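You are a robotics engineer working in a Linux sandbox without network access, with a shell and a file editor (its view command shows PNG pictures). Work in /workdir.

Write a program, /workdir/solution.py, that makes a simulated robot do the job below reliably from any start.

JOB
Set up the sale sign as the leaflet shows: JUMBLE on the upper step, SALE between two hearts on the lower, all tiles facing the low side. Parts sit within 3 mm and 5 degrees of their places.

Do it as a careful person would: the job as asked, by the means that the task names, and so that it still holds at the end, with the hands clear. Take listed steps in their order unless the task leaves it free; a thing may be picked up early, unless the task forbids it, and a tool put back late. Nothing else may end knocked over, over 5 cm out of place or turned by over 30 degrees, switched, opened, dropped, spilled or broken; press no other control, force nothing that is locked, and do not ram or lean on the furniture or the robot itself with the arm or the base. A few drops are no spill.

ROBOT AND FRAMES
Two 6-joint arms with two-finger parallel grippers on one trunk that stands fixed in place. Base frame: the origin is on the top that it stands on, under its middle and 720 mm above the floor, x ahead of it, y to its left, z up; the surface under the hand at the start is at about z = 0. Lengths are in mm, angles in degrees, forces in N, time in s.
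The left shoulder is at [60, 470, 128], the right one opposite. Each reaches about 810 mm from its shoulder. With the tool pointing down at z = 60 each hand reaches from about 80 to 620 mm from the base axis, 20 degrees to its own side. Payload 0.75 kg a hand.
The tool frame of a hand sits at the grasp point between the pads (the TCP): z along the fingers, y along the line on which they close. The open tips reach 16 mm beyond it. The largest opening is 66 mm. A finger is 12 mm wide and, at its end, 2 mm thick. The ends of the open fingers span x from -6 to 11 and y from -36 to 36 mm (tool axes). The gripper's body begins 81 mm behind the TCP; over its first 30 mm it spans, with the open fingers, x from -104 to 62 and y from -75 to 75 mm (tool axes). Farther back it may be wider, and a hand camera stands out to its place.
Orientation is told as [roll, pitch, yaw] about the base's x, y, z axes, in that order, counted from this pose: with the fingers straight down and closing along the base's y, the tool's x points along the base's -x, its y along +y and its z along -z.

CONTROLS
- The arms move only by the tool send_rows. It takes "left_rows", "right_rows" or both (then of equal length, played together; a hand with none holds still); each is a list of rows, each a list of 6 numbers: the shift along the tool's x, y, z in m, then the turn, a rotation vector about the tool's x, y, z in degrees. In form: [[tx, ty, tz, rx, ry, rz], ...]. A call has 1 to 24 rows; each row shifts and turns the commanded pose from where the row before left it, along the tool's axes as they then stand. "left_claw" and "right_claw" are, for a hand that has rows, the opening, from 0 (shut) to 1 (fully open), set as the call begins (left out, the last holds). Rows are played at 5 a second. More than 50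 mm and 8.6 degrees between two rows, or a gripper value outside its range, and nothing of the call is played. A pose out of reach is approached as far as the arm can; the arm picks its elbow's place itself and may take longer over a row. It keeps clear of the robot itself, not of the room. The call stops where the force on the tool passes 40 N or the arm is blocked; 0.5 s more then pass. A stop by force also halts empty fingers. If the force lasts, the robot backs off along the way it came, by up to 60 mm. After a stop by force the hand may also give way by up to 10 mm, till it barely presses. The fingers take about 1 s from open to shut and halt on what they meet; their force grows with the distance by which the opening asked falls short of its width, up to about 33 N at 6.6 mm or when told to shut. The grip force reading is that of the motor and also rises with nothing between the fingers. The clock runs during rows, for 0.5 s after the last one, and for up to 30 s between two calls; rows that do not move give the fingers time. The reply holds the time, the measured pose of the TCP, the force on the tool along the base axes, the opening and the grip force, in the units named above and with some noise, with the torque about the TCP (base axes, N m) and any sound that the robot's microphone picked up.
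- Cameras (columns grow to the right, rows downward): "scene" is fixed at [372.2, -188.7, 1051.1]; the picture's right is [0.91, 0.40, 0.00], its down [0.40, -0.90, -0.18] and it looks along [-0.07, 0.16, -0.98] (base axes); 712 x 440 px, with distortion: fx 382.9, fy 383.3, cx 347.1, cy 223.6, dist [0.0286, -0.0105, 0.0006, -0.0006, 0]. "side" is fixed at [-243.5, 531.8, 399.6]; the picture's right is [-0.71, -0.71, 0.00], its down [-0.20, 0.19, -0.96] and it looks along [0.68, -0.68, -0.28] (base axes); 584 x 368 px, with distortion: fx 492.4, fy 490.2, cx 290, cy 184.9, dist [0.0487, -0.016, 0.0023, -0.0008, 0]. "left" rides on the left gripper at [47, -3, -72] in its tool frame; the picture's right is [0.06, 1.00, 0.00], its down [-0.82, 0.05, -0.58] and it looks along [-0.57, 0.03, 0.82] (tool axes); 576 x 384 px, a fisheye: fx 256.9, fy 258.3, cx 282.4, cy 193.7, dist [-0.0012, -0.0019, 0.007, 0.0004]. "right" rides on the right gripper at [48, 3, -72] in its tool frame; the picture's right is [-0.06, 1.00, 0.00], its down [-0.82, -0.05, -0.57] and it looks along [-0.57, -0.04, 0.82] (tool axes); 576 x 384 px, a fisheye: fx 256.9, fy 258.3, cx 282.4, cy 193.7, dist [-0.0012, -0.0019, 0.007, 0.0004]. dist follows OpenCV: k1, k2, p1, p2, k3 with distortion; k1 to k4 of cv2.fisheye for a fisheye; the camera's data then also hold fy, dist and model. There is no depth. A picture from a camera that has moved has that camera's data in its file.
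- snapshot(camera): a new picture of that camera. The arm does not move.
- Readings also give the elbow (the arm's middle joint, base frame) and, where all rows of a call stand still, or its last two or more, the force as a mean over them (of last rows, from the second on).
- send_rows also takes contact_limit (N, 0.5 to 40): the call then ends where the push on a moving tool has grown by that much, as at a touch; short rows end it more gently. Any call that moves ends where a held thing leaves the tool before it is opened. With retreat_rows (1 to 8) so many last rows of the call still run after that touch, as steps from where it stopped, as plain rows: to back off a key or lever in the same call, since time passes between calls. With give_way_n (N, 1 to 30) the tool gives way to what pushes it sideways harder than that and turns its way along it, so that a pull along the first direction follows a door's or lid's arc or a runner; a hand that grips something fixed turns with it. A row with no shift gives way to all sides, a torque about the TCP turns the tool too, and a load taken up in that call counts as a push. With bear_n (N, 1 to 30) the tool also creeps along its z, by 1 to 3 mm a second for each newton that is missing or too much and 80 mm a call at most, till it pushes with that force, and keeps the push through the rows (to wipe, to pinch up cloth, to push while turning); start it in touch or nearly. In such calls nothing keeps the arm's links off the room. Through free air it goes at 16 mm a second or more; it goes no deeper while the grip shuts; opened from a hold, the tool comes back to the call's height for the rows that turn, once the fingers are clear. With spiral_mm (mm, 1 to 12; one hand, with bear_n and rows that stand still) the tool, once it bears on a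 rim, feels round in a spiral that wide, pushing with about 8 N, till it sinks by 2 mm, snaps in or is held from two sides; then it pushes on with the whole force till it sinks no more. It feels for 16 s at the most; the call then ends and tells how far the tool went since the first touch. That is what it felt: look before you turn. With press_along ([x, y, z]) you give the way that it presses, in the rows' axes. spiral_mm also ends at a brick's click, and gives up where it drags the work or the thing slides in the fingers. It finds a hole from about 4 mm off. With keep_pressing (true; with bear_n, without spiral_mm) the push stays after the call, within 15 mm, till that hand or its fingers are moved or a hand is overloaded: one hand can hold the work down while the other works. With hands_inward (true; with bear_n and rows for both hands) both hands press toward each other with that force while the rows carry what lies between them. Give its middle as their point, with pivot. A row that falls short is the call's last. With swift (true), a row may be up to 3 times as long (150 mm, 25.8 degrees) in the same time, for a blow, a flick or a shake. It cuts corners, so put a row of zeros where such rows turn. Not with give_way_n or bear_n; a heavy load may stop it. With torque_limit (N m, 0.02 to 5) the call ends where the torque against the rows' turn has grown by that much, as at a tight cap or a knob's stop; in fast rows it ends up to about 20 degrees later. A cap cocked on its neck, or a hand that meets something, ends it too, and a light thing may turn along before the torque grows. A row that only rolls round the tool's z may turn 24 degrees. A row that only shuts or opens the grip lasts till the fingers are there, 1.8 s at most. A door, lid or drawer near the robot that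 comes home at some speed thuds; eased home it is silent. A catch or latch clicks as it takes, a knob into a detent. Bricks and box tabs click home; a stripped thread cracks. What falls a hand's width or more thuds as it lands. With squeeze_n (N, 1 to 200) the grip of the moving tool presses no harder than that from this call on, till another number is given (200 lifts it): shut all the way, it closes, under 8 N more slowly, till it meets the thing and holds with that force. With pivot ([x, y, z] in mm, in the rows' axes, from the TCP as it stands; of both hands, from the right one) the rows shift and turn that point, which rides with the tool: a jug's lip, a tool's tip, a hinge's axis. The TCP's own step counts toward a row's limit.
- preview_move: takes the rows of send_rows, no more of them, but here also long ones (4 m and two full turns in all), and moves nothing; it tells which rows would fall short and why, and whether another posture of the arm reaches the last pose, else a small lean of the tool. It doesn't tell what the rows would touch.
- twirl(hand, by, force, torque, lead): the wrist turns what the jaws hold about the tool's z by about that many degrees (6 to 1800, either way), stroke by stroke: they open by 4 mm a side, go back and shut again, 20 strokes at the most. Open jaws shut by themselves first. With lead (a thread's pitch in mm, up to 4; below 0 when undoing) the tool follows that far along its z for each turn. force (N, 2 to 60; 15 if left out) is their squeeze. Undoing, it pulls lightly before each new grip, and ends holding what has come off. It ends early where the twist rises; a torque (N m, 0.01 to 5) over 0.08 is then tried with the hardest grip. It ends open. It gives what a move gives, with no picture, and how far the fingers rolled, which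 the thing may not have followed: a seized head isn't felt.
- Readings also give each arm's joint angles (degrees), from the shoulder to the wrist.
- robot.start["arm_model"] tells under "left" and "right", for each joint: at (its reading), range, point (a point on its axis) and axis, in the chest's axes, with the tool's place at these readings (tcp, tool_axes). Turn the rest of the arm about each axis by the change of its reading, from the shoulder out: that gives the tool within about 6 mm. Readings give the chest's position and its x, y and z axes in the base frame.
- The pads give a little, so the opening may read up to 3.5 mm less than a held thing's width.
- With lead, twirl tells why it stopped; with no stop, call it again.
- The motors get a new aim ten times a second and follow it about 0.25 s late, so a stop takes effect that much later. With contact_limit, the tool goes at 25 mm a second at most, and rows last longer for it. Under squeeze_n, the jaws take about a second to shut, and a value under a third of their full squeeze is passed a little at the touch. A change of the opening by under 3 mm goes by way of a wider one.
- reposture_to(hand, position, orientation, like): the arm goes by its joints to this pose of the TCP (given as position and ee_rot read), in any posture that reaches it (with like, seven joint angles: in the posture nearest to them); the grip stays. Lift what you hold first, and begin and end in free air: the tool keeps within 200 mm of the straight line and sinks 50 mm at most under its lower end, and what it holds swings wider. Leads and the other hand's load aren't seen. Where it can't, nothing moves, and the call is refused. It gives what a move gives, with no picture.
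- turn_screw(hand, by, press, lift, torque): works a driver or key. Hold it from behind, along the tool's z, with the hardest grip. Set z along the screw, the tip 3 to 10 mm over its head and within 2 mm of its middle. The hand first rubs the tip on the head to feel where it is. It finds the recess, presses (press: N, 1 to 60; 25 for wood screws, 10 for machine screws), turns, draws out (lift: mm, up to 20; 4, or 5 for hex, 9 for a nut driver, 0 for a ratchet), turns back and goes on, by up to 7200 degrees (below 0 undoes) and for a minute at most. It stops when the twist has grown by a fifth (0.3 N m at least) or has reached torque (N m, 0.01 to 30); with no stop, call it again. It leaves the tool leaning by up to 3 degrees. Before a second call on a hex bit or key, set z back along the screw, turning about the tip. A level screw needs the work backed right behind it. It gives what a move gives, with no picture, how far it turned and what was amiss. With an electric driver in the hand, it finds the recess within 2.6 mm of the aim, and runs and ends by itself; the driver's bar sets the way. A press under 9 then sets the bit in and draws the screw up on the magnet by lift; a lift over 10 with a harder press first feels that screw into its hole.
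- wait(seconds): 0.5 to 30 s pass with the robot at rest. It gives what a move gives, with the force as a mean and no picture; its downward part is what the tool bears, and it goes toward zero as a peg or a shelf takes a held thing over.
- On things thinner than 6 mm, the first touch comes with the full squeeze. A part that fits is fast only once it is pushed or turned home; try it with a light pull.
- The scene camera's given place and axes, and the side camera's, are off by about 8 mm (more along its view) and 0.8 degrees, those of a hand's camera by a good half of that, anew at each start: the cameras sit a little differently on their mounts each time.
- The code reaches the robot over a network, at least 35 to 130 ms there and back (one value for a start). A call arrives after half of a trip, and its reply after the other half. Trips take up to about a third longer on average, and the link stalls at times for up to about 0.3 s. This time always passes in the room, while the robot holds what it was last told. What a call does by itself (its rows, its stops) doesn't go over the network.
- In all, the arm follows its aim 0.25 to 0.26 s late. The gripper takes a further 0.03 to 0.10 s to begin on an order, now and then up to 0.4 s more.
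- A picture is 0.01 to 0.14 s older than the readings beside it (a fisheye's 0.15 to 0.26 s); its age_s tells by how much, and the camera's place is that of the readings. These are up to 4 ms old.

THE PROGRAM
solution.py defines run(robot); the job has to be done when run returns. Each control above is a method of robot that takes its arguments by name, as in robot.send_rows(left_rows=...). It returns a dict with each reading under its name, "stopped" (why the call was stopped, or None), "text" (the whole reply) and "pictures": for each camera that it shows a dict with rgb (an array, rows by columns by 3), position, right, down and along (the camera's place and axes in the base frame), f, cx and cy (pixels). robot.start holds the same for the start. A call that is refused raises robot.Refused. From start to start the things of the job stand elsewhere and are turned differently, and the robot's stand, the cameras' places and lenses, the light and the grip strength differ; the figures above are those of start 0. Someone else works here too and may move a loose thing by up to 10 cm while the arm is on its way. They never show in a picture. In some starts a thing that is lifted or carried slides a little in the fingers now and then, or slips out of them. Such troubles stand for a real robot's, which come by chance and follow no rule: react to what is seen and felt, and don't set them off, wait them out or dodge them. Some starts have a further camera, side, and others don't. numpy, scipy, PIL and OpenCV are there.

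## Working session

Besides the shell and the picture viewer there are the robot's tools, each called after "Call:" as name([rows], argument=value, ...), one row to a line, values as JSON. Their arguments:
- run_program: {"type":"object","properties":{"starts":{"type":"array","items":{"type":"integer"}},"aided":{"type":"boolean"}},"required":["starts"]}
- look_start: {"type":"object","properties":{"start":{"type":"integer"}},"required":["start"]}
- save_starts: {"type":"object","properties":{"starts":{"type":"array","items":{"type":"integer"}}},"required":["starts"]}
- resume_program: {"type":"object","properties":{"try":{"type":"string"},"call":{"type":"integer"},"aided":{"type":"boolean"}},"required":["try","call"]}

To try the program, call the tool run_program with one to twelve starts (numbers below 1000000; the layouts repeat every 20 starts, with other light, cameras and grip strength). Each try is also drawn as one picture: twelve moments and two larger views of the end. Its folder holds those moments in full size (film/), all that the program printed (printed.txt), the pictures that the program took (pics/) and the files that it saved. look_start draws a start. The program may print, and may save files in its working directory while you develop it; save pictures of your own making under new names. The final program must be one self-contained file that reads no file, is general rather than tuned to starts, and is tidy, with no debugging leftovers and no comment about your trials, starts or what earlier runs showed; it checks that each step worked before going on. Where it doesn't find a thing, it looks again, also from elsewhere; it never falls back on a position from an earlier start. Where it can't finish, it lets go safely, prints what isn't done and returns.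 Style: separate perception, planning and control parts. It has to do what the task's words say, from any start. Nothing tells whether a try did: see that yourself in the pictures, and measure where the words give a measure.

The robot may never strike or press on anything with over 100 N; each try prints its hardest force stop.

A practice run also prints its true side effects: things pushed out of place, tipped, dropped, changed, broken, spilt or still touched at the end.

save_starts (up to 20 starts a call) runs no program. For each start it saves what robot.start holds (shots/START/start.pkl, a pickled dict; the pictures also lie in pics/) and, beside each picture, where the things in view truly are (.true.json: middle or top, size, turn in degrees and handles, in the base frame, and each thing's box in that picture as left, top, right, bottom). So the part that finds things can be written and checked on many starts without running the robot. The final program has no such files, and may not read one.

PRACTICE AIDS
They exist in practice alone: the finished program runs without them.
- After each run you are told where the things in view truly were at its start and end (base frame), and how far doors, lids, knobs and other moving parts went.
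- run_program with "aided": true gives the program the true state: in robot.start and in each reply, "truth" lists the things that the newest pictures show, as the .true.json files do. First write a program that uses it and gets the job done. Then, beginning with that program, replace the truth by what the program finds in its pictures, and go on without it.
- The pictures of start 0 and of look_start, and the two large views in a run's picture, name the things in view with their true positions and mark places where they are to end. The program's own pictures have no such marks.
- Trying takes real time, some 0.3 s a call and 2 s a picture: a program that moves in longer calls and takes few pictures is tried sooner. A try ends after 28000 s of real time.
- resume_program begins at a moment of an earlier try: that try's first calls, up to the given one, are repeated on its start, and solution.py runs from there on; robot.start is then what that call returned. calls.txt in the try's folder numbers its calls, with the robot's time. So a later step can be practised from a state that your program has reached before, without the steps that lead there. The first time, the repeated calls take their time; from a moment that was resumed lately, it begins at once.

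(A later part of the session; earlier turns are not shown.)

View /workdir/m1.png

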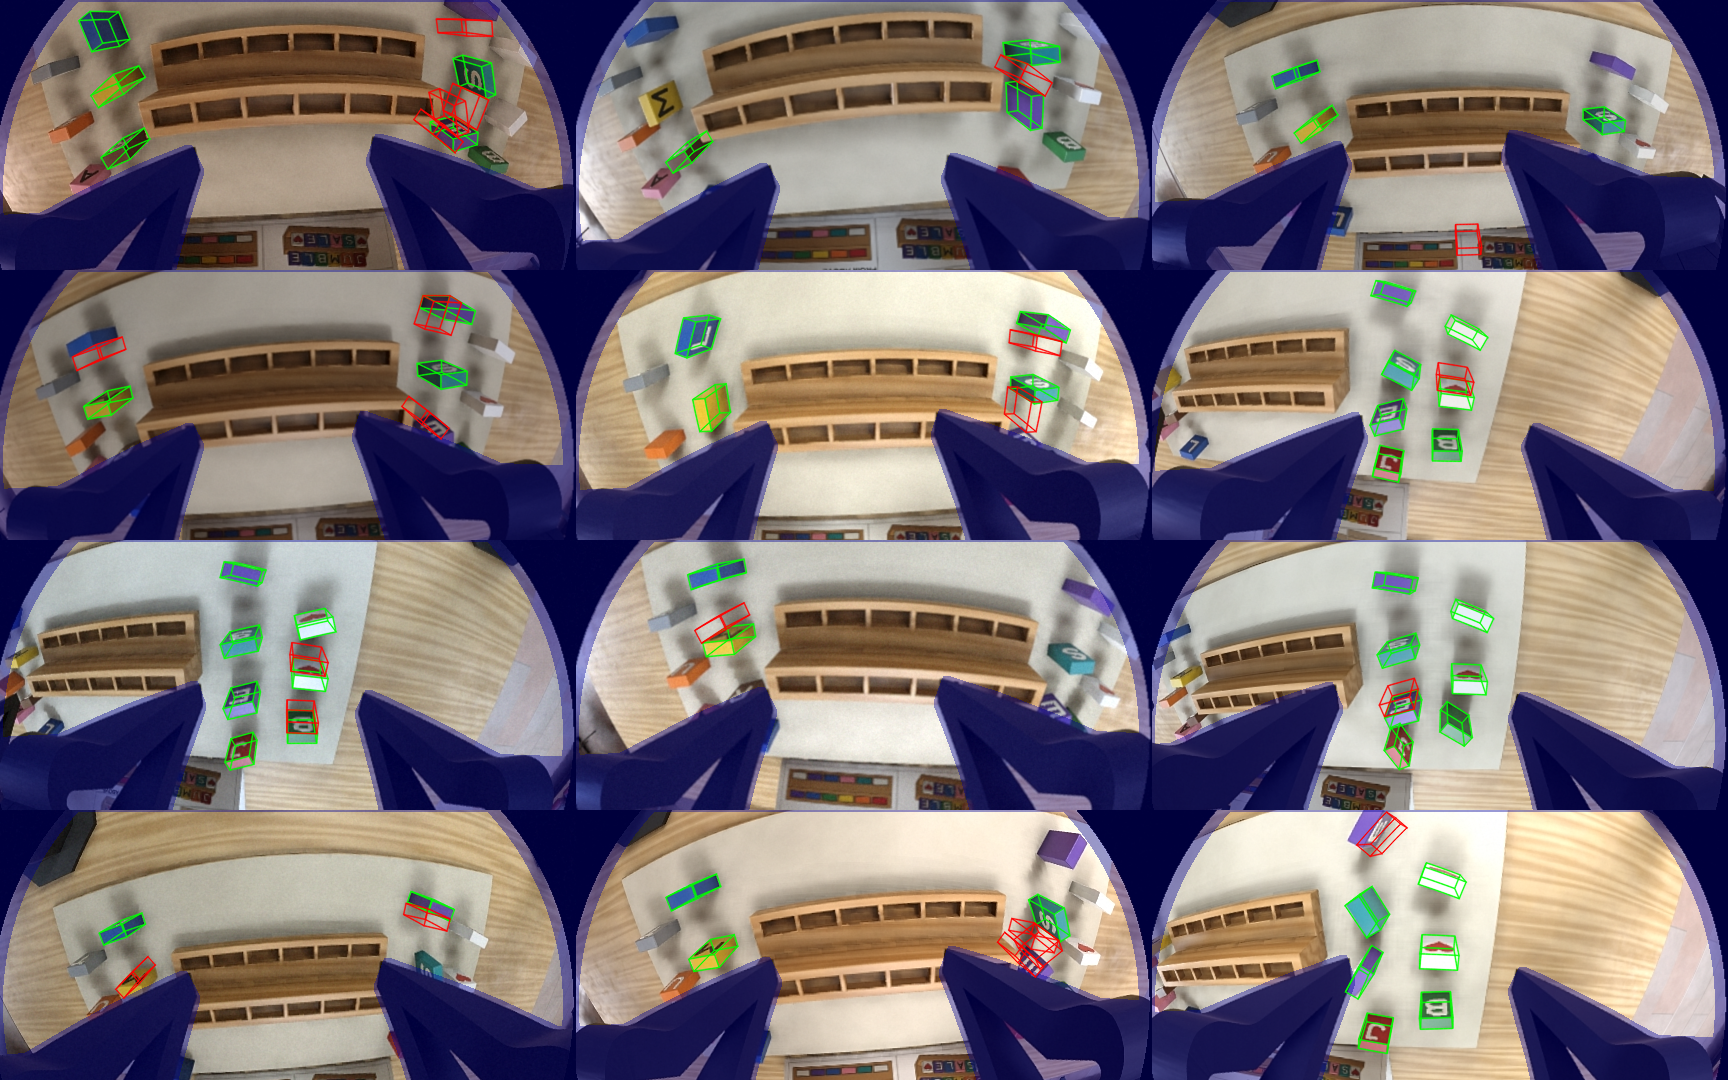

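```bash
cd /workdir && ls -la . src dev runs && cat build.sh && cat src/00_head.py src/10_geometry.py src/20_model.py
```

```text
.:
total 5584
drwxr-xr-x  8 agent agent    4096 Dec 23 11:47 .
drwxr-xr-x 22 root  root     4096 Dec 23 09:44 ..
-rwxr-xr-x  1 agent agent     168 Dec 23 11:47 build.sh
drwxr-xr-x  3 agent agent    4096 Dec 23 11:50 dev
-rw-r--r--  1 agent agent 2683511 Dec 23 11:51 m1.png
-rw-r--r--  1 agent agent 2982973 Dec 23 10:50 m2.png
drwxr-xr-x  2 agent agent    4096 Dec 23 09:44 pics
drwxr-xr-x  7 agent agent    4096 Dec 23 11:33 runs
drwxr-xr-x 22 agent agent    4096 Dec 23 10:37 shots
-rw-r--r--  1 agent agent    2044 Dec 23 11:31 solution.py
drwxr-xr-x  2 agent agent    4096 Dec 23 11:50 src
drwxr-xr-x  3 agent agent    4096 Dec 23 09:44 start0

dev:
total 102156
drwxr-xr-x 3 agent agent     4096 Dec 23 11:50 .
drwxr-xr-x 8 agent agent     4096 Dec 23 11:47 ..
drwxr-xr-x 2 agent agent     4096 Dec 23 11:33 __pycache__
-rw-r--r-- 1 agent agent     3801 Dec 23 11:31 base.py
-rw-r--r-- 1 agent agent   758753 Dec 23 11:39 cal1.pkl
-rw-r--r-- 1 agent agent     1468 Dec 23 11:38 cal1.py
-rw-r--r-- 1 agent agent     1715 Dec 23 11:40 cal2.py
-rw-r--r-- 1 agent agent   699829 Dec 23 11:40 cal3.pkl
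-rw-r--r-- 1 agent agent     1657 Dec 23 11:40 cal3.py
-rw-r--r-- 1 agent agent   337312 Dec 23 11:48 col1.pkl
-rw-r--r-- 1 agent agent     2017 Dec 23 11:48 col1.py
-rw-r--r-- 1 agent agent     3907 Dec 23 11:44 fing.py
-rw-r--r-- 1 agent agent      975 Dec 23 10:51 fit0.py
-rw-r--r-- 1 agent agent     4463 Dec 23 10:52 fit1.py
-rw-r--r-- 1 agent agent      891 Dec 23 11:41 fr1.py
-rw-r--r-- 1 agent agent     1207 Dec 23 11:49 gl1.py
-rw-r--r-- 1 agent agent    40434 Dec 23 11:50 lib.py
-rw-r--r-- 1 agent agent     1471 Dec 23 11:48 mkset.py
-rw-r--r-- 1 agent agent 93830185 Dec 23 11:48 set1.pkl
-rw-r--r-- 1 agent agent  8856529 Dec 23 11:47 startposes.pkl
-rw-r--r-- 1 agent agent     1254 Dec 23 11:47 t_start.py
-rw-r--r-- 1 agent agent     1803 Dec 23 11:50 t_tiles.py
-rw-r--r-- 1 agent agent     1947 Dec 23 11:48 tools.py

runs:
total 28
drwxr-xr-x 7 agent agent 4096 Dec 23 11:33 .
drwxr-xr-x 8 agent agent 4096 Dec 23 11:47 ..
drwxr-xr-x 3 agent agent 4096 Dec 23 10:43 002_start5
drwxr-xr-x 4 agent agent 4096 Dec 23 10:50 003_start0
drwxr-xr-x 4 agent agent 4096 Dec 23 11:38 004_start4
drwxr-xr-x 4 agent agent 4096 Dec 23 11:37 004_start6
drwxr-xr-x 4 agent agent 4096 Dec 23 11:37 004_start7

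src:
total 64
drwxr-xr-x 2 agent agent  4096 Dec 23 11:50 .
drwxr-xr-x 8 agent agent  4096 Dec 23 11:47 ..
-rw-r--r-- 1 agent agent   582 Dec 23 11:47 00_head.py
-rw-r--r-- 1 agent agent  2862 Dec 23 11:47 10_geometry.py
-rw-r--r-- 1 agent agent  8260 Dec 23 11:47 20_model.py
-rw-r--r-- 1 agent agent 10959 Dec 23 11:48 30_vision.py
-rw-r--r-- 1 agent agent  5363 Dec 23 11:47 35_stand.py
-rw-r--r-- 1 agent agent 12408 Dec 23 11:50 37_tiles.py
#!/bin/bash
# builds lib.py (all parts); "final" also writes solution.py
cd /workdir; cat src/*.py > dev/lib.py
if [ "$1" = final ]; then cp dev/lib.py solution.py; fi
"""Sets up the JUMBLE SALE sign: twelve tiles go into the pockets of a stepped stand.

The arms' readings are off by millimetres and degrees, so every grasp and every insertion is
aimed by the hand camera, which sees tile, fingers and pocket in one picture.

Parts: geometry, things and arm model, perception, planning, control, the job.
Lengths are in mm, angles in degrees; poses are 4 x 4 matrices.
"""
import itertools
from dataclasses import dataclass, field

import cv2
import numpy as np
from scipy.optimize import least_squares
from scipy.spatial.transform import Rotation


# ======================================================================================
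# Geometry
# ======================================================================================

inverse = np.linalg.inv


def frame(position=(0, 0, 0), rotation=np.eye(3)):
    """Pose(s) from position(s) and rotation matrices."""
    position, rotation = np.asarray(position, float), np.asarray(rotation, float)
    pose = np.zeros(np.broadcast_shapes(position.shape[:-1], rotation.shape[:-2]) + (4, 4))
    pose[..., :3, :3], pose[..., :3, 3], pose[..., 3, 3] = rotation, position, 1
    return pose


def turn(axis, angle):
    """Rotation matrices about the x (0), y (1) or z (2) axis."""
    angle = np.radians(angle)
    i, j = (axis + 1) % 3, (axis + 2) % 3
    matrix = np.zeros(np.shape(angle) + (3, 3))
    matrix[..., axis, axis] = 1
    matrix[..., i, i] = matrix[..., j, j] = np.cos(angle)
    matrix[..., j, i], matrix[..., i, j] = np.sin(angle), -np.sin(angle)
    return matrix


def twist(vector):
    """Pose(s) from a shift and a rotation vector."""
    vector = np.asarray(vector, float)
    return frame(vector[..., :3], Rotation.from_rotvec(vector[..., 3:], degrees=True).as_matrix())


def untwist(pose):
    rotation = Rotation.from_matrix(pose[..., :3, :3]).as_rotvec(degrees=True)
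    return np.concatenate([pose[..., :3, 3], rotation], -1)


def place(pose, points):
    """The points (n x 3), carried by the pose(s)."""
    return points @ np.swapaxes(pose[..., :3, :3], -1, -2) + pose[..., None, :3, 3]


def raised(pose, height):
    return frame((0, 0, height)) @ pose


def unit(vectors):
    return vectors / (np.linalg.norm(vectors, axis=-1, keepdims=True) + 1e-9)


def distance(first, second):
    return float(np.linalg.norm(first[:3, 3] - second[:3, 3]))


def angle_between(first, second):
    return float(np.linalg.norm(untwist(inverse(first) @ second)[3:]))


def heading(vector):
    return float(np.degrees(np.arctan2(vector[1], vector[0])))


@dataclass
class Box:
    pose: np.ndarray
    half: np.ndarray

    def clearance(self, points):
        """Distance of each point from the box; negative inside."""
        beyond = np.abs(place(inverse(self.pose), points)) - self.half
        return np.linalg.norm(np.maximum(beyond, 0), axis=-1) + np.minimum(beyond.max(-1), 0)

    def hides(self, eye, points, margin=0.0):
        """Which of the points the box, grown by the margin, hides from the eye."""
        into_box = inverse(self.pose)
        start = place(into_box, eye[None])
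        run = place(into_box, points) - start
        run = np.where(np.abs(run) < 1e-9, 1e-9, run)
        near, far = (-self.half - margin - start) / run, (self.half + margin - start) / run
        enter, leave = np.minimum(near, far).max(-1), np.maximum(near, far).min(-1)
        return (enter < leave) & (enter < 1) & (leave > 0)


# ======================================================================================
# The things and the arms
# ======================================================================================

BOARD_TOP = 12.0
BOARD_HALF = np.array([190.0, 380.0])

# A tile's axes: x from its face to its back, y to the reader's left, z to its top.
TILE_HALF = np.array([9.0, 21.0, 30.0])

# The stand's axes: x from the low side to the high side, y to the reader's left, z = 0 on the table.
STAND_HALF = np.array([47.3, 154.0])
RISER_X = 7.9
POCKET_PITCH = 48.0
POCKET_HALF_WIDTH = 21.7
POCKET_DEPTH = 18.0


@dataclass(frozen=True)
class Step:
    name: str
    pocket_x: float
    pocket_half_thickness: float
    top: float
    from_x: float
    to_x: float


UPPER = Step("upper", 27.5, 10.2, 90.0, RISER_X, STAND_HALF[0])
LOWER = Step("lower", -28.6, 9.75, 39.7, -STAND_HALF[0], RISER_X)


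@dataclass(frozen=True)
class Pocket:
    step: Step
    index: int
    letter: str
    colour: str

    def __str__(self):
        return f"{self.letter} in pocket {self.index + 1} of the {self.step.name} step"

    @property
    def mouth(self):
        """The middle of the opening, in the stand's frame."""
        return np.array([self.step.pocket_x, (2.5 - self.index) * POCKET_PITCH, self.step.top])

    @property
    def seat(self):
        """The pose of a tile that is home, in the stand's frame."""
        return frame(self.mouth + [0, 0, TILE_HALF[2] - POCKET_DEPTH])


COLOUR_OF = {"J": "red", "U": "orange", "M": "yellow", "B": "green", "L": "blue", "E": "purple",
             "S": "teal", "A": "pink", "heart": "white"}

# In the order of the leaflet's steps.
POCKETS = [Pocket(step, index, letter, COLOUR_OF[letter])
           for step, letters in ((UPPER, "JUMBLE"), (LOWER, ["heart", *"SALE", "heart"]))
           for index, letter in enumerate(letters)]


def stand_boxes(stand):
    return [Box(stand @ frame(((step.from_x + step.to_x) / 2, 0, (step.top + BOARD_TOP) / 2)),
                np.array([(step.to_x - step.from_x) / 2, STAND_HALF[1], (step.top - BOARD_TOP) / 2]))
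            for step in (UPPER, LOWER)]


FULL_OPENING = 66.0
TOOL_DOWN = np.diag([-1.0, 1.0, -1.0])

# The lines of a finger that the hand camera sees against the background, in tool axes with y
# counted outward from the jaw: start, end, and the way into the finger.
FINGER_LINES = np.array([[[8.68, 2.57, 16.0], [14.97, 15.57, -15.0], [-1, 0, -1]],
                         [[8.0, -0.24, 16.88], [-1.0, 0.02, 16.7], [0, 1, 0]],
                         [[-1.54, 0.04, 16.0], [-16.26, 4.03, -25.0], [0, 1, 0]]])


def tool_reading(reply, hand):
    rotation = Rotation.from_euler("xyz", reply[f"{hand}_ee_rot"], degrees=True).as_matrix()
    return frame(reply[f"{hand}_position"], rotation @ TOOL_DOWN)


class Kinematics:
    """The arm as its readings tell it: six joints, the last three meeting in the wrist."""

    def __init__(self, start, hand):
        model = start["arm_model"][hand]
        shoulder, elbow, wrist = (np.array(model["point"][i]) for i in (1, 3, 5))
        self.shoulder = shoulder + start["chest position"]
        self.sense = float(np.sign(model["axis"][0][2]))
        self.limits = np.delete(model["range"], 2, axis=0)
        at = np.delete(model["at"], 2)
        self.upper_arm = (turn(2, self.sense * at[0]) @ turn(1, at[1])).T @ (elbow - shoulder) * [1, 0, 1]
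        self.forearm = np.linalg.norm(wrist - elbow)
        self.hand = np.linalg.norm(model["tcp"] - wrist)

    def tool(self, joints):
        q = np.moveaxis(np.asarray(joints, float), -1, 0)
        swing = turn(2, self.sense * q[0])
        forearm = swing @ turn(1, q[1] + q[2])
        tool = forearm @ turn(2, self.sense * q[3]) @ turn(1, q[4]) @ turn(2, self.sense * q[5])
        elbow = self.shoulder + swing @ turn(1, q[1]) @ self.upper_arm
        return frame(elbow + forearm[..., 2] * self.forearm + tool[..., 2] * self.hand, tool)

    def joints(self, tool):
        """Elbow-up joint angles for the pose(s); NaN where the wrist is out of reach."""
        wrist = tool[..., :3, 3] - tool[..., :3, 2] * self.hand - self.shoulder
        span, upper, fore = np.linalg.norm(wrist, axis=-1), np.linalg.norm(self.upper_arm), self.forearm
        with np.errstate(invalid="ignore"):
            lean = np.degrees(np.arccos(wrist[..., 2] / span))
            at_shoulder = np.degrees(np.arccos((upper ** 2 + span ** 2 - fore ** 2) / (2 * upper * span)))
            at_wrist = np.degrees(np.arccos((fore ** 2 + span ** 2 - upper ** 2) / (2 * fore * span)))
        swing = np.degrees(np.arctan2(wrist[..., 1], wrist[..., 0]))
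        shoulder = lean - at_shoulder - heading(self.upper_arm[[2, 0]])
        rest = np.swapaxes(turn(2, swing) @ turn(1, lean + at_wrist), -1, -2) @ tool[..., :3, :3]
        roll = np.degrees(np.arctan2(rest[..., 1, 2], rest[..., 0, 2]))
        bend = np.degrees(np.arccos(np.clip(rest[..., 2, 2], -1, 1)))
        spin = np.degrees(np.arctan2(rest[..., 2, 1], -rest[..., 2, 0]))
        return np.stack([self.sense * swing, shoulder, lean + at_wrist - shoulder,
                         self.sense * roll, bend, self.sense * spin], -1)


class Calibration:
    """Where tool and camera truly are at given joint readings, learnt from what the camera sees.

    The unknowns are the joints' zero errors, the pose of the arm's foot and the camera's mount.
    """

    PRIOR = np.array([2, 1.5, 1.5, 4, 2.5, 2.5, 6, 6, 5, 0.8, 1.0, 1.5, 3, 3, 6, 0.8, 0.8, 0.8])
    MODEL_NOISE = np.array([0.4, 0.4, 0.4, 0.1, 0.1, 0.1])

    def __init__(self, kinematics, given_mount):
        self.kinematics, self.given_mount = kinematics, given_mount
        self.foot = frame(kinematics.shoulder * [1, 1, 0])
        self.sightings = []
        self.mount_sighting = None
        self.adopt(np.zeros(18))
        self.covariance = np.diag(self.PRIOR ** 2)

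    def adopt(self, unknowns):
        self.unknowns = unknowns
        self.zero_errors, self.base, self.mount = self.unpack(unknowns)

    def unpack(self, unknowns):
        return (unknowns[:6], self.foot @ twist(unknowns[6:12]) @ inverse(self.foot),
                self.given_mount @ twist(unknowns[12:]))

    def tool(self, joints):
        return self.base @ self.kinematics.tool(joints + self.zero_errors)

    def camera(self, joints, unknowns=None):
        zero_errors, base, mount = self.unpack(self.unknowns if unknowns is None else unknowns)
        return base @ self.kinematics.tool(joints + zero_errors) @ mount

    def joints(self, tool):
        return self.kinematics.joints(inverse(self.base) @ tool) - self.zero_errors

    def camera_covariance(self, joints):
        """Of the camera's pose, in its own axes."""
        back = inverse(self.camera(joints))
        slopes = np.array([untwist(back @ self.camera(joints, self.unknowns + 0.01 * step)) / 0.01
                           for step in np.eye(18)]).T
        return slopes @ self.covariance @ slopes.T + np.diag(self.MODEL_NOISE ** 2)

    def learn_mount(self, mount, covariance):
        self.mount_sighting = (inverse(mount), self.weights(covariance))
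        self.solve()

    def learn_camera(self, joints, camera, covariance):
        weights = self.weights(covariance + np.diag(self.MODEL_NOISE ** 2))
        self.sightings.append((joints, inverse(camera), weights))
        self.solve()

    @staticmethod
    def weights(covariance):
        return inverse(np.linalg.cholesky(covariance))

    def solve(self):
        if self.sightings:
            joints, seen, weights = (np.array(column) for column in zip(*self.sightings))

        def misfit(unknowns):
            parts = [unknowns / self.PRIOR]
            if self.mount_sighting:
                parts.append(self.mount_sighting[1] @ untwist(self.mount_sighting[0] @ self.unpack(unknowns)[2]))
            if self.sightings:
                errors = untwist(seen @ self.camera(joints, unknowns))
                parts.append((weights @ errors[..., None]).ravel())
            return np.concatenate(parts)

        result = least_squares(misfit, self.unknowns, loss="soft_l1", f_scale=2.5, xtol=1e-4, max_nfev=12)
        self.adopt(result.x)
        self.covariance = inverse(result.jac.T @ result.jac + 1e-4 * np.eye(18))
```

```bash
cd /workdir && cat src/30_vision.py src/35_stand.py
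```

```text
# ======================================================================================
# Perception: pictures and fitting a model's edges to them
# ======================================================================================

def sample(image, pixels):
    """The image at the pixels (... x 2), interpolated; zero outside of it."""
    flat = pixels.reshape(-1, 2).astype(np.float32)
    padded = np.zeros((len(flat) // 1000 * 1000 + 1000, 2), np.float32)
    padded[:len(flat)] = flat
    values = cv2.remap(image, padded.reshape(-1, 1000, 2), None, cv2.INTER_LINEAR, borderValue=0)
    return values.reshape(-1, *image.shape[2:])[:len(flat)].reshape(*pixels.shape[:-1], *image.shape[2:])


def blurred(image, sigma):
    return cv2.GaussianBlur(image, (0, 0), sigma)


class Picture:
    """One picture, with its lens and the best known pose of its camera."""

    FISHEYE_FIELD = 1.09

    def __init__(self, data):
        self.rgb = np.asarray(data["rgb"], np.float32)
        axes = np.array([data["right"], data["down"], data["along"]], float).T
        self.pose = frame(data["position"], Rotation.from_matrix(axes).as_matrix())
        self.focal = np.array([data["f"], data.get("fy", data["f"])], float)
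        self.centre = np.array([data["cx"], data["cy"]], float)
        self.lens = np.zeros(5)
        self.lens[:len(data.get("dist", ()))] = data.get("dist", ())
        self.fisheye = data.get("model") == "fisheye"
        self.clear = np.zeros(self.rgb.shape[:2], np.float32)
        self.clear[2:-2, 2:-2] = 1
        if self.fisheye:
            self.clear[np.linalg.norm((self.grid() - self.centre) / self.focal, axis=-1) > self.FISHEYE_FIELD] = 0

    @property
    def eye(self):
        return self.pose[:3, 3]

    def grid(self):
        rows, columns = np.indices(self.rgb.shape[:2])
        return np.stack([columns, rows], -1).astype(np.float32)

    def project(self, points):
        """Pixels of points that are given in the camera's axes."""
        k, x, y, z = self.lens, points[..., 0], points[..., 1], points[..., 2]
        if self.fisheye:
            radius = np.hypot(x, y) + 1e-9
            angle = np.arctan2(radius, z)
            square = np.minimum(angle * angle, 2.0)
            scale = angle * (1 + square * (k[0] + square * (k[1] + square * (k[2] + square * k[3])))) / radius
            return points[..., :2] * scale[..., None] * self.focal + self.centre
        x, y = x / np.maximum(z, 1), y / np.maximum(z, 1)
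        square = np.minimum(x * x + y * y, 2.0)
        scale = 1 + square * (k[0] + square * (k[1] + square * k[4]))
        return np.stack([x * scale + 2 * k[2] * x * y + k[3] * (square + 2 * x * x),
                         y * scale + k[2] * (square + 2 * y * y) + 2 * k[3] * x * y], -1) * self.focal + self.centre

    def pixels(self, points):
        """Pixels of points that are given in the world."""
        return self.project(place(inverse(self.pose), points))

    def ground(self, pixels, height):
        """The points at that height which the pixels show."""
        wanted = (pixels - self.centre) / self.focal
        aim = wanted.copy()
        for _ in range(5):
            angle = np.linalg.norm(aim, axis=-1, keepdims=True) + 1e-9
            forward = np.cos(angle) if self.fisheye else np.ones_like(angle)
            rays = np.concatenate([aim * np.sin(angle) / angle if self.fisheye else aim, forward], -1)
            aim = aim + wanted - (self.project(rays * 1000) - self.centre) / self.focal
        rays = rays @ self.pose[:3, :3].T
        return self.eye + rays * (height - self.eye[2]) / np.minimum(rays[..., 2:], -0.02)

    def shows(self, points, boxes=(), margin=0.0):
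        """Which points of the world are in the clear part of the picture and behind none of the boxes."""
        seen = sample(self.clear, self.pixels(points)) > 0.99
        for box in boxes:
            seen &= ~box.hides(self.eye, points, margin)
        return seen

    def mask_fingers(self, mount, opening):
        """Takes the fingers, and all that lies below them in the picture, out of the clear part."""
        fingers = np.zeros(self.clear.shape, np.uint8)
        outer, inner = FINGER_LINES[0, :2], FINGER_LINES[2, :2]
        along = np.linspace(0, 1, 8)[:, None]
        outline = np.vstack([outer[0] + (outer[1] - outer[0]) * along[::-1] * (1.1 + opening / 110),
                             inner[0] + (inner[1] - inner[0]) * along * 2.4])
        for side in (-1, 1):
            pixels = self.project(place(inverse(mount), (outline + [0, opening / 2, 0]) * [1, side, 1]))
            border = self.centre[0] + side * 500
            closing = [[pixels[-1, 0], 900], [border, 900], [border, pixels[0, 1] + 10]]
            cv2.fillPoly(fingers, [np.round(np.vstack([pixels, closing])).astype(np.int32)], 1)
        self.clear[cv2.dilate(fingers, np.ones((7, 7), np.uint8)) > 0] = 0


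@dataclass
class Edges:
    """Points on a model's edges. Where `brighter` is set, the side that `inward` points to is the brighter."""
    points: np.ndarray
    tangents: np.ndarray
    inward: np.ndarray
    brighter: np.ndarray

    @classmethod
    def along(cls, lines):
        """From lines (start, end, inward, brighter, number of points)."""
        rows = [(np.add(start, np.subtract(end, start) * (i + 1) / (count + 1)), unit(np.subtract(end, start)),
                 inward, brighter) for start, end, inward, brighter, count in lines for i in range(count)]
        return cls(*(np.array(column) for column in zip(*rows)))

    def only(self, chosen):
        return Edges(self.points[chosen], self.tangents[chosen], self.inward[chosen], self.brighter[chosen])


@dataclass
class Fit:
    pose: np.ndarray
    covariance: np.ndarray
    matched: int
    tried: int

    @property
    def share(self):
        return self.matched / max(self.tried, 1)


def find_edges(picture, pose, edges, reach):
    """Looks across each model edge for the step in the picture: its pixel, the normal, and if it is there."""
    pixels = picture.project(place(pose, edges.points))
    tangents = unit(picture.project(place(pose, edges.points + edges.tangents)) - pixels)
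    normals = tangents[:, ::-1] * [1, -1]
    inward = picture.project(place(pose, edges.points + edges.inward)) - pixels
    normals *= np.where((inward * normals).sum(1) < 0, -1, 1)[:, None]
    offsets = np.arange(-reach - 1.25, reach + 1.3, 0.5)
    across = pixels[:, None] + offsets[:, None] * normals[:, None]
    profile = np.mean([sample(picture.rgb, across + shift * tangents[:, None]) for shift in (-1.2, 0, 1.2)], 0)
    rise, offsets = profile[:, 3:] - profile[:, :-3], (offsets[3:] + offsets[:-3]) / 2
    strength = np.where(edges.brighter[:, None], rise.sum(2) / np.sqrt(3), np.linalg.norm(rise, axis=2))
    before, middle, after = strength[:, :-2], strength[:, 1:-1], strength[:, 2:]
    peaks = np.where((middle >= before) & (middle >= after), middle, 0)
    best = np.argmax(peaks * np.exp(-0.5 * (offsets[1:-1] / reach) ** 2), axis=1)
    rows = np.arange(len(best))
    before, middle, after = before[rows, best], middle[rows, best], after[rows, best]
    offset = offsets[best + 1] + 0.25 * np.clip((before - after) / (before - 2 * middle + after - 1e-6), -1, 1)
    offset += np.where(edges.brighter, GLARE, 0)
    return pixels + offset[:, None] * normals, normals, peaks[rows, best] > FAINTEST_EDGE


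GLARE = 0.27            # pixels by which a bright area seems to spread
FAINTEST_EDGE = 5.0     # grey levels
EDGE_NOISE = 0.9        # pixels; generous, since neighbouring points err alike


def fit_edges(picture, guess, edges_at, pivot, prior, reaches, expected=None):
    """Moves a model's pose (in the camera's axes) till its edges lie on those of the picture.

    edges_at(pose) gives the edges in view. The pose may differ from `expected` (else from the guess)
    by a twist in the pivot's frame with the covariance `prior`.
    """
    rest = inverse(pivot) @ (guess if expected is None else expected)
    change = untwist(inverse(pivot) @ guess @ inverse(rest))
    stiffness = inverse(prior)
    information, matched, tried = np.zeros((6, 6)), 0, 0
    for reach in reaches:
        edges = edges_at(pivot @ twist(change) @ rest)
        tried = len(edges.points)
        if tried < 6:
            break
        targets, normals, found = find_edges(picture, pivot @ twist(change) @ rest, edges, reach)
        for tolerance in (reach / 2, reach / 3, reach / 4, reach / 4):
            poses = pivot @ twist(change + np.vstack([np.zeros(6), 0.01 * np.eye(6)])) @ rest
            gaps = ((picture.project(place(poses, edges.points)) - targets) * normals).sum(-1)
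            slopes = (gaps[1:] - gaps[0]).T / 0.01
            weights = found / (1 + (gaps[0] / tolerance) ** 2) / EDGE_NOISE ** 2
            information = slopes.T @ (slopes * weights[:, None])
            change = change - np.linalg.solve(information + stiffness,
                                              slopes.T @ (weights * gaps[0]) + stiffness @ change)
        matched = int((found & (np.abs(gaps[0]) < 0.9)).sum())
    return Fit(pivot @ twist(change) @ rest, inverse(information + 1e-3 * stiffness), matched, tried)


def search(score, starts, spread, rounds=6, count=300):
    """The best parameters near the starts (n x k), by random search that narrows round the leaders."""
    random = np.random.default_rng(0)
    tries = starts
    for _ in range(rounds):
        leaders = tries[np.argsort(-score(tries))[:12]]
        steps = random.normal(size=(count, len(spread))) @ spread
        tries = np.vstack([leaders, leaders[random.integers(0, len(leaders), count)] + steps])
        spread = spread * 0.62
    scores = score(tries)
    return tries[np.argmax(scores)], float(scores.max())


def see_mount(picture, given_mount, opening):
    """The camera's pose on the hand, from the outline of the open fingers; with its covariance."""
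    edges = Edges.along([((start + [0, opening / 2, 0]) * [1, side, 1], (end + [0, opening / 2, 0]) * [1, side, 1],
                          -inward * [1, side, 1], True, count)
                         for side in (-1, 1) for (start, end, inward), count in zip(FINGER_LINES, (16, 4, 16))])
    shade = np.log(blurred(picture.rgb.max(2), 1.5) + 10)

    def score(changes):
        poses = twist(changes) @ inverse(given_mount)
        outside, inside = (sample(shade, picture.project(place(poses, edges.points + side * edges.inward)))
                           for side in (1, -1))
        return np.tanh(2 * (outside - inside)).sum(-1)

    spread = np.diag(Calibration.PRIOR[12:])
    change, _ = search(score, np.random.default_rng(0).normal(size=(1500, 6)) @ spread, spread * 0.4)
    fit = fit_edges(picture, twist(change) @ inverse(given_mount), lambda pose: edges, np.eye(4), spread ** 2,
                    (4, 2, 2), expected=inverse(given_mount))
    return (inverse(fit.pose), fit.covariance) if fit.share > 0.6 else None


# ======================================================================================
# Perception: the board and the stand
# ======================================================================================

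def plan_view(picture, image, height, scale=4.0):
    """The image as seen from straight above, for things at that height; and each cell's x, y."""
    cells = np.stack(np.meshgrid(np.arange(-100, 900, scale), np.arange(-800, 800, scale)), -1)
    pixels = picture.pixels(np.concatenate([cells, np.full_like(cells[..., :1], height)], -1))
    return sample(image * picture.clear, pixels), cells


def rectangle_response(view, half, yaw, rim, scale=4.0):
    """Mean of the view within a rectangle about each cell, less its mean in a rim round that."""
    size = int((np.linalg.norm(half) + rim) / scale)
    offsets = np.stack(np.meshgrid(*[np.arange(-size, size + 1) * scale] * 2), -1)
    beyond = (np.abs(offsets @ turn(2, yaw)[:2, :2]) - half).max(-1)
    inside, round_it = beyond < 0, (beyond >= 0) & (beyond < rim)
    return cv2.filter2D(view, -1, inside / inside.sum() - round_it / round_it.sum(), borderType=cv2.BORDER_CONSTANT)


def woodiness(picture):
    """+1 for the colour of wood, -1 for cream and grey, 0 for what is too dark to tell."""
    rgb = blurred(picture.rgb, 1.0) + 5
    warmth = np.log(rgb[..., 0] / rgb[..., 2])
    lit = (rgb.max(2) > 0.5 * np.median(rgb.max(2)[picture.clear > 0])) & (picture.clear > 0)
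    return (np.clip((warmth - np.percentile(warmth[lit], 15) - 0.25) / 0.12, -1, 1) * lit).astype(np.float32)


def rough_stand(picture):
    """The stand as a wooden oblong amid cream, to some 20 mm and up to half a turn; or None."""
    view, cells = plan_view(picture, woodiness(picture), 55)
    best = (0.9, None)
    for yaw in range(-90, 90, 3):
        response = rectangle_response(view, STAND_HALF + 4, yaw, 25)
        if response.max() > best[0]:
            best = (response.max(), frame((*cells.reshape(-1, 2)[response.argmax()], 0), turn(2, yaw)))
    return best[1]


def board_under(picture, stand):
    """The pose of the board's middle, which lies square to the stand."""
    view, cells = plan_view(picture, -woodiness(picture), BOARD_TOP)
    response = rectangle_response(view, BOARD_HALF, heading(stand[:, 0]), 20)
    off_stand = np.abs((cells - stand[:2, 3]) @ stand[:2, :2])
    response[(off_stand > BOARD_HALF - STAND_HALF).any(-1)] = -np.inf
    return frame((*cells.reshape(-1, 2)[response.argmax()], 0), stand[:3, :3])


def stand_edges(open_pockets):
    """The rims of the open pockets and the outer edges of both steps' tops."""
    lines = []
    for pocket in open_pockets:
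        half = np.array([pocket.step.pocket_half_thickness, POCKET_HALF_WIDTH, 0])
        for side in (-1, 1):
            lines.append((pocket.mouth + half * [side, -1, 0], pocket.mouth + half * [side, 1, 0], (side, 0, 0), True, 7))
            lines.append((pocket.mouth + half * [-1, side, 0], pocket.mouth + half * [1, side, 0], (0, side, 0), True, 5))
    end = STAND_HALF[1]
    for x, z, inward, brighter in ((UPPER.to_x, UPPER.top, -1, False), (RISER_X, UPPER.top, 1, True),
                                   (LOWER.from_x, LOWER.top, 1, False)):
        lines.append(((x, -end, z), (x, end, z), (inward, 0, 0), brighter, 40))
    for step, side in itertools.product((UPPER, LOWER), (-1, 1)):
        lines.append(((step.from_x, side * end, step.top), (step.to_x, side * end, step.top), (0, -side, 0), False, 10))
    return Edges.along(lines)


def see_stand(picture, stand, prior, open_pockets, boxes):
    """Fits the stand, expected at that pose, to the picture.

    prior is the covariance of the camera's pose; boxes may stand in the way.
    The fit's pose is the stand's in the camera's axes.
    """
    edges = stand_edges(open_pockets)
    expected = inverse(picture.pose) @ stand
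    upper_step = stand_boxes(stand)[0]

    def in_view(pose):
        points = place(picture.pose @ pose, edges.points)
        hidden = upper_step.hides(picture.eye, place(stand, edges.points), 1.5) & (edges.points[:, 2] < UPPER.top)
        return edges.only(picture.shows(points, boxes, 1.5) & ~hidden)

    hidden = upper_step.hides(picture.eye, place(stand, edges.points), -1.0)
    for box in boxes:
        hidden |= box.hides(picture.eye, place(stand, edges.points))
    rims = edges.only(~hidden).only(slice(None, None, 2))
    shade = np.log(blurred(picture.rgb, 1.2) + 8)
    shade = np.dstack([shade[..., 0], shade[..., 0] - shade[..., 2], picture.clear])

    def score(changes):
        poses = twist(changes) @ expected
        on, off = (sample(shade, picture.project(place(poses, rims.points + shift * rims.inward))) for shift in (2.2, -3))
        contrast = np.where(rims.brighter, on[..., 0] - off[..., 0], on[..., 1] - off[..., 1])
        surprise = (changes @ inverse(prior) * changes).sum(-1)
        return (np.tanh(2.5 * contrast) * on[..., 2] * off[..., 2]).sum(-1) - 0.15 * surprise

    spread = np.linalg.cholesky(prior).T
    count = 4000 if np.trace(prior[3:, 3:]) > 2 else 400
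    change, _ = search(score, np.random.default_rng(0).normal(size=(count, 6)) @ spread * 1.2, spread * 0.4,
                       rounds=8 if count > 1000 else 3)
    return fit_edges(picture, twist(change) @ expected, in_view, np.eye(4), prior, (4, 3, 2, 2), expected=expected)
```

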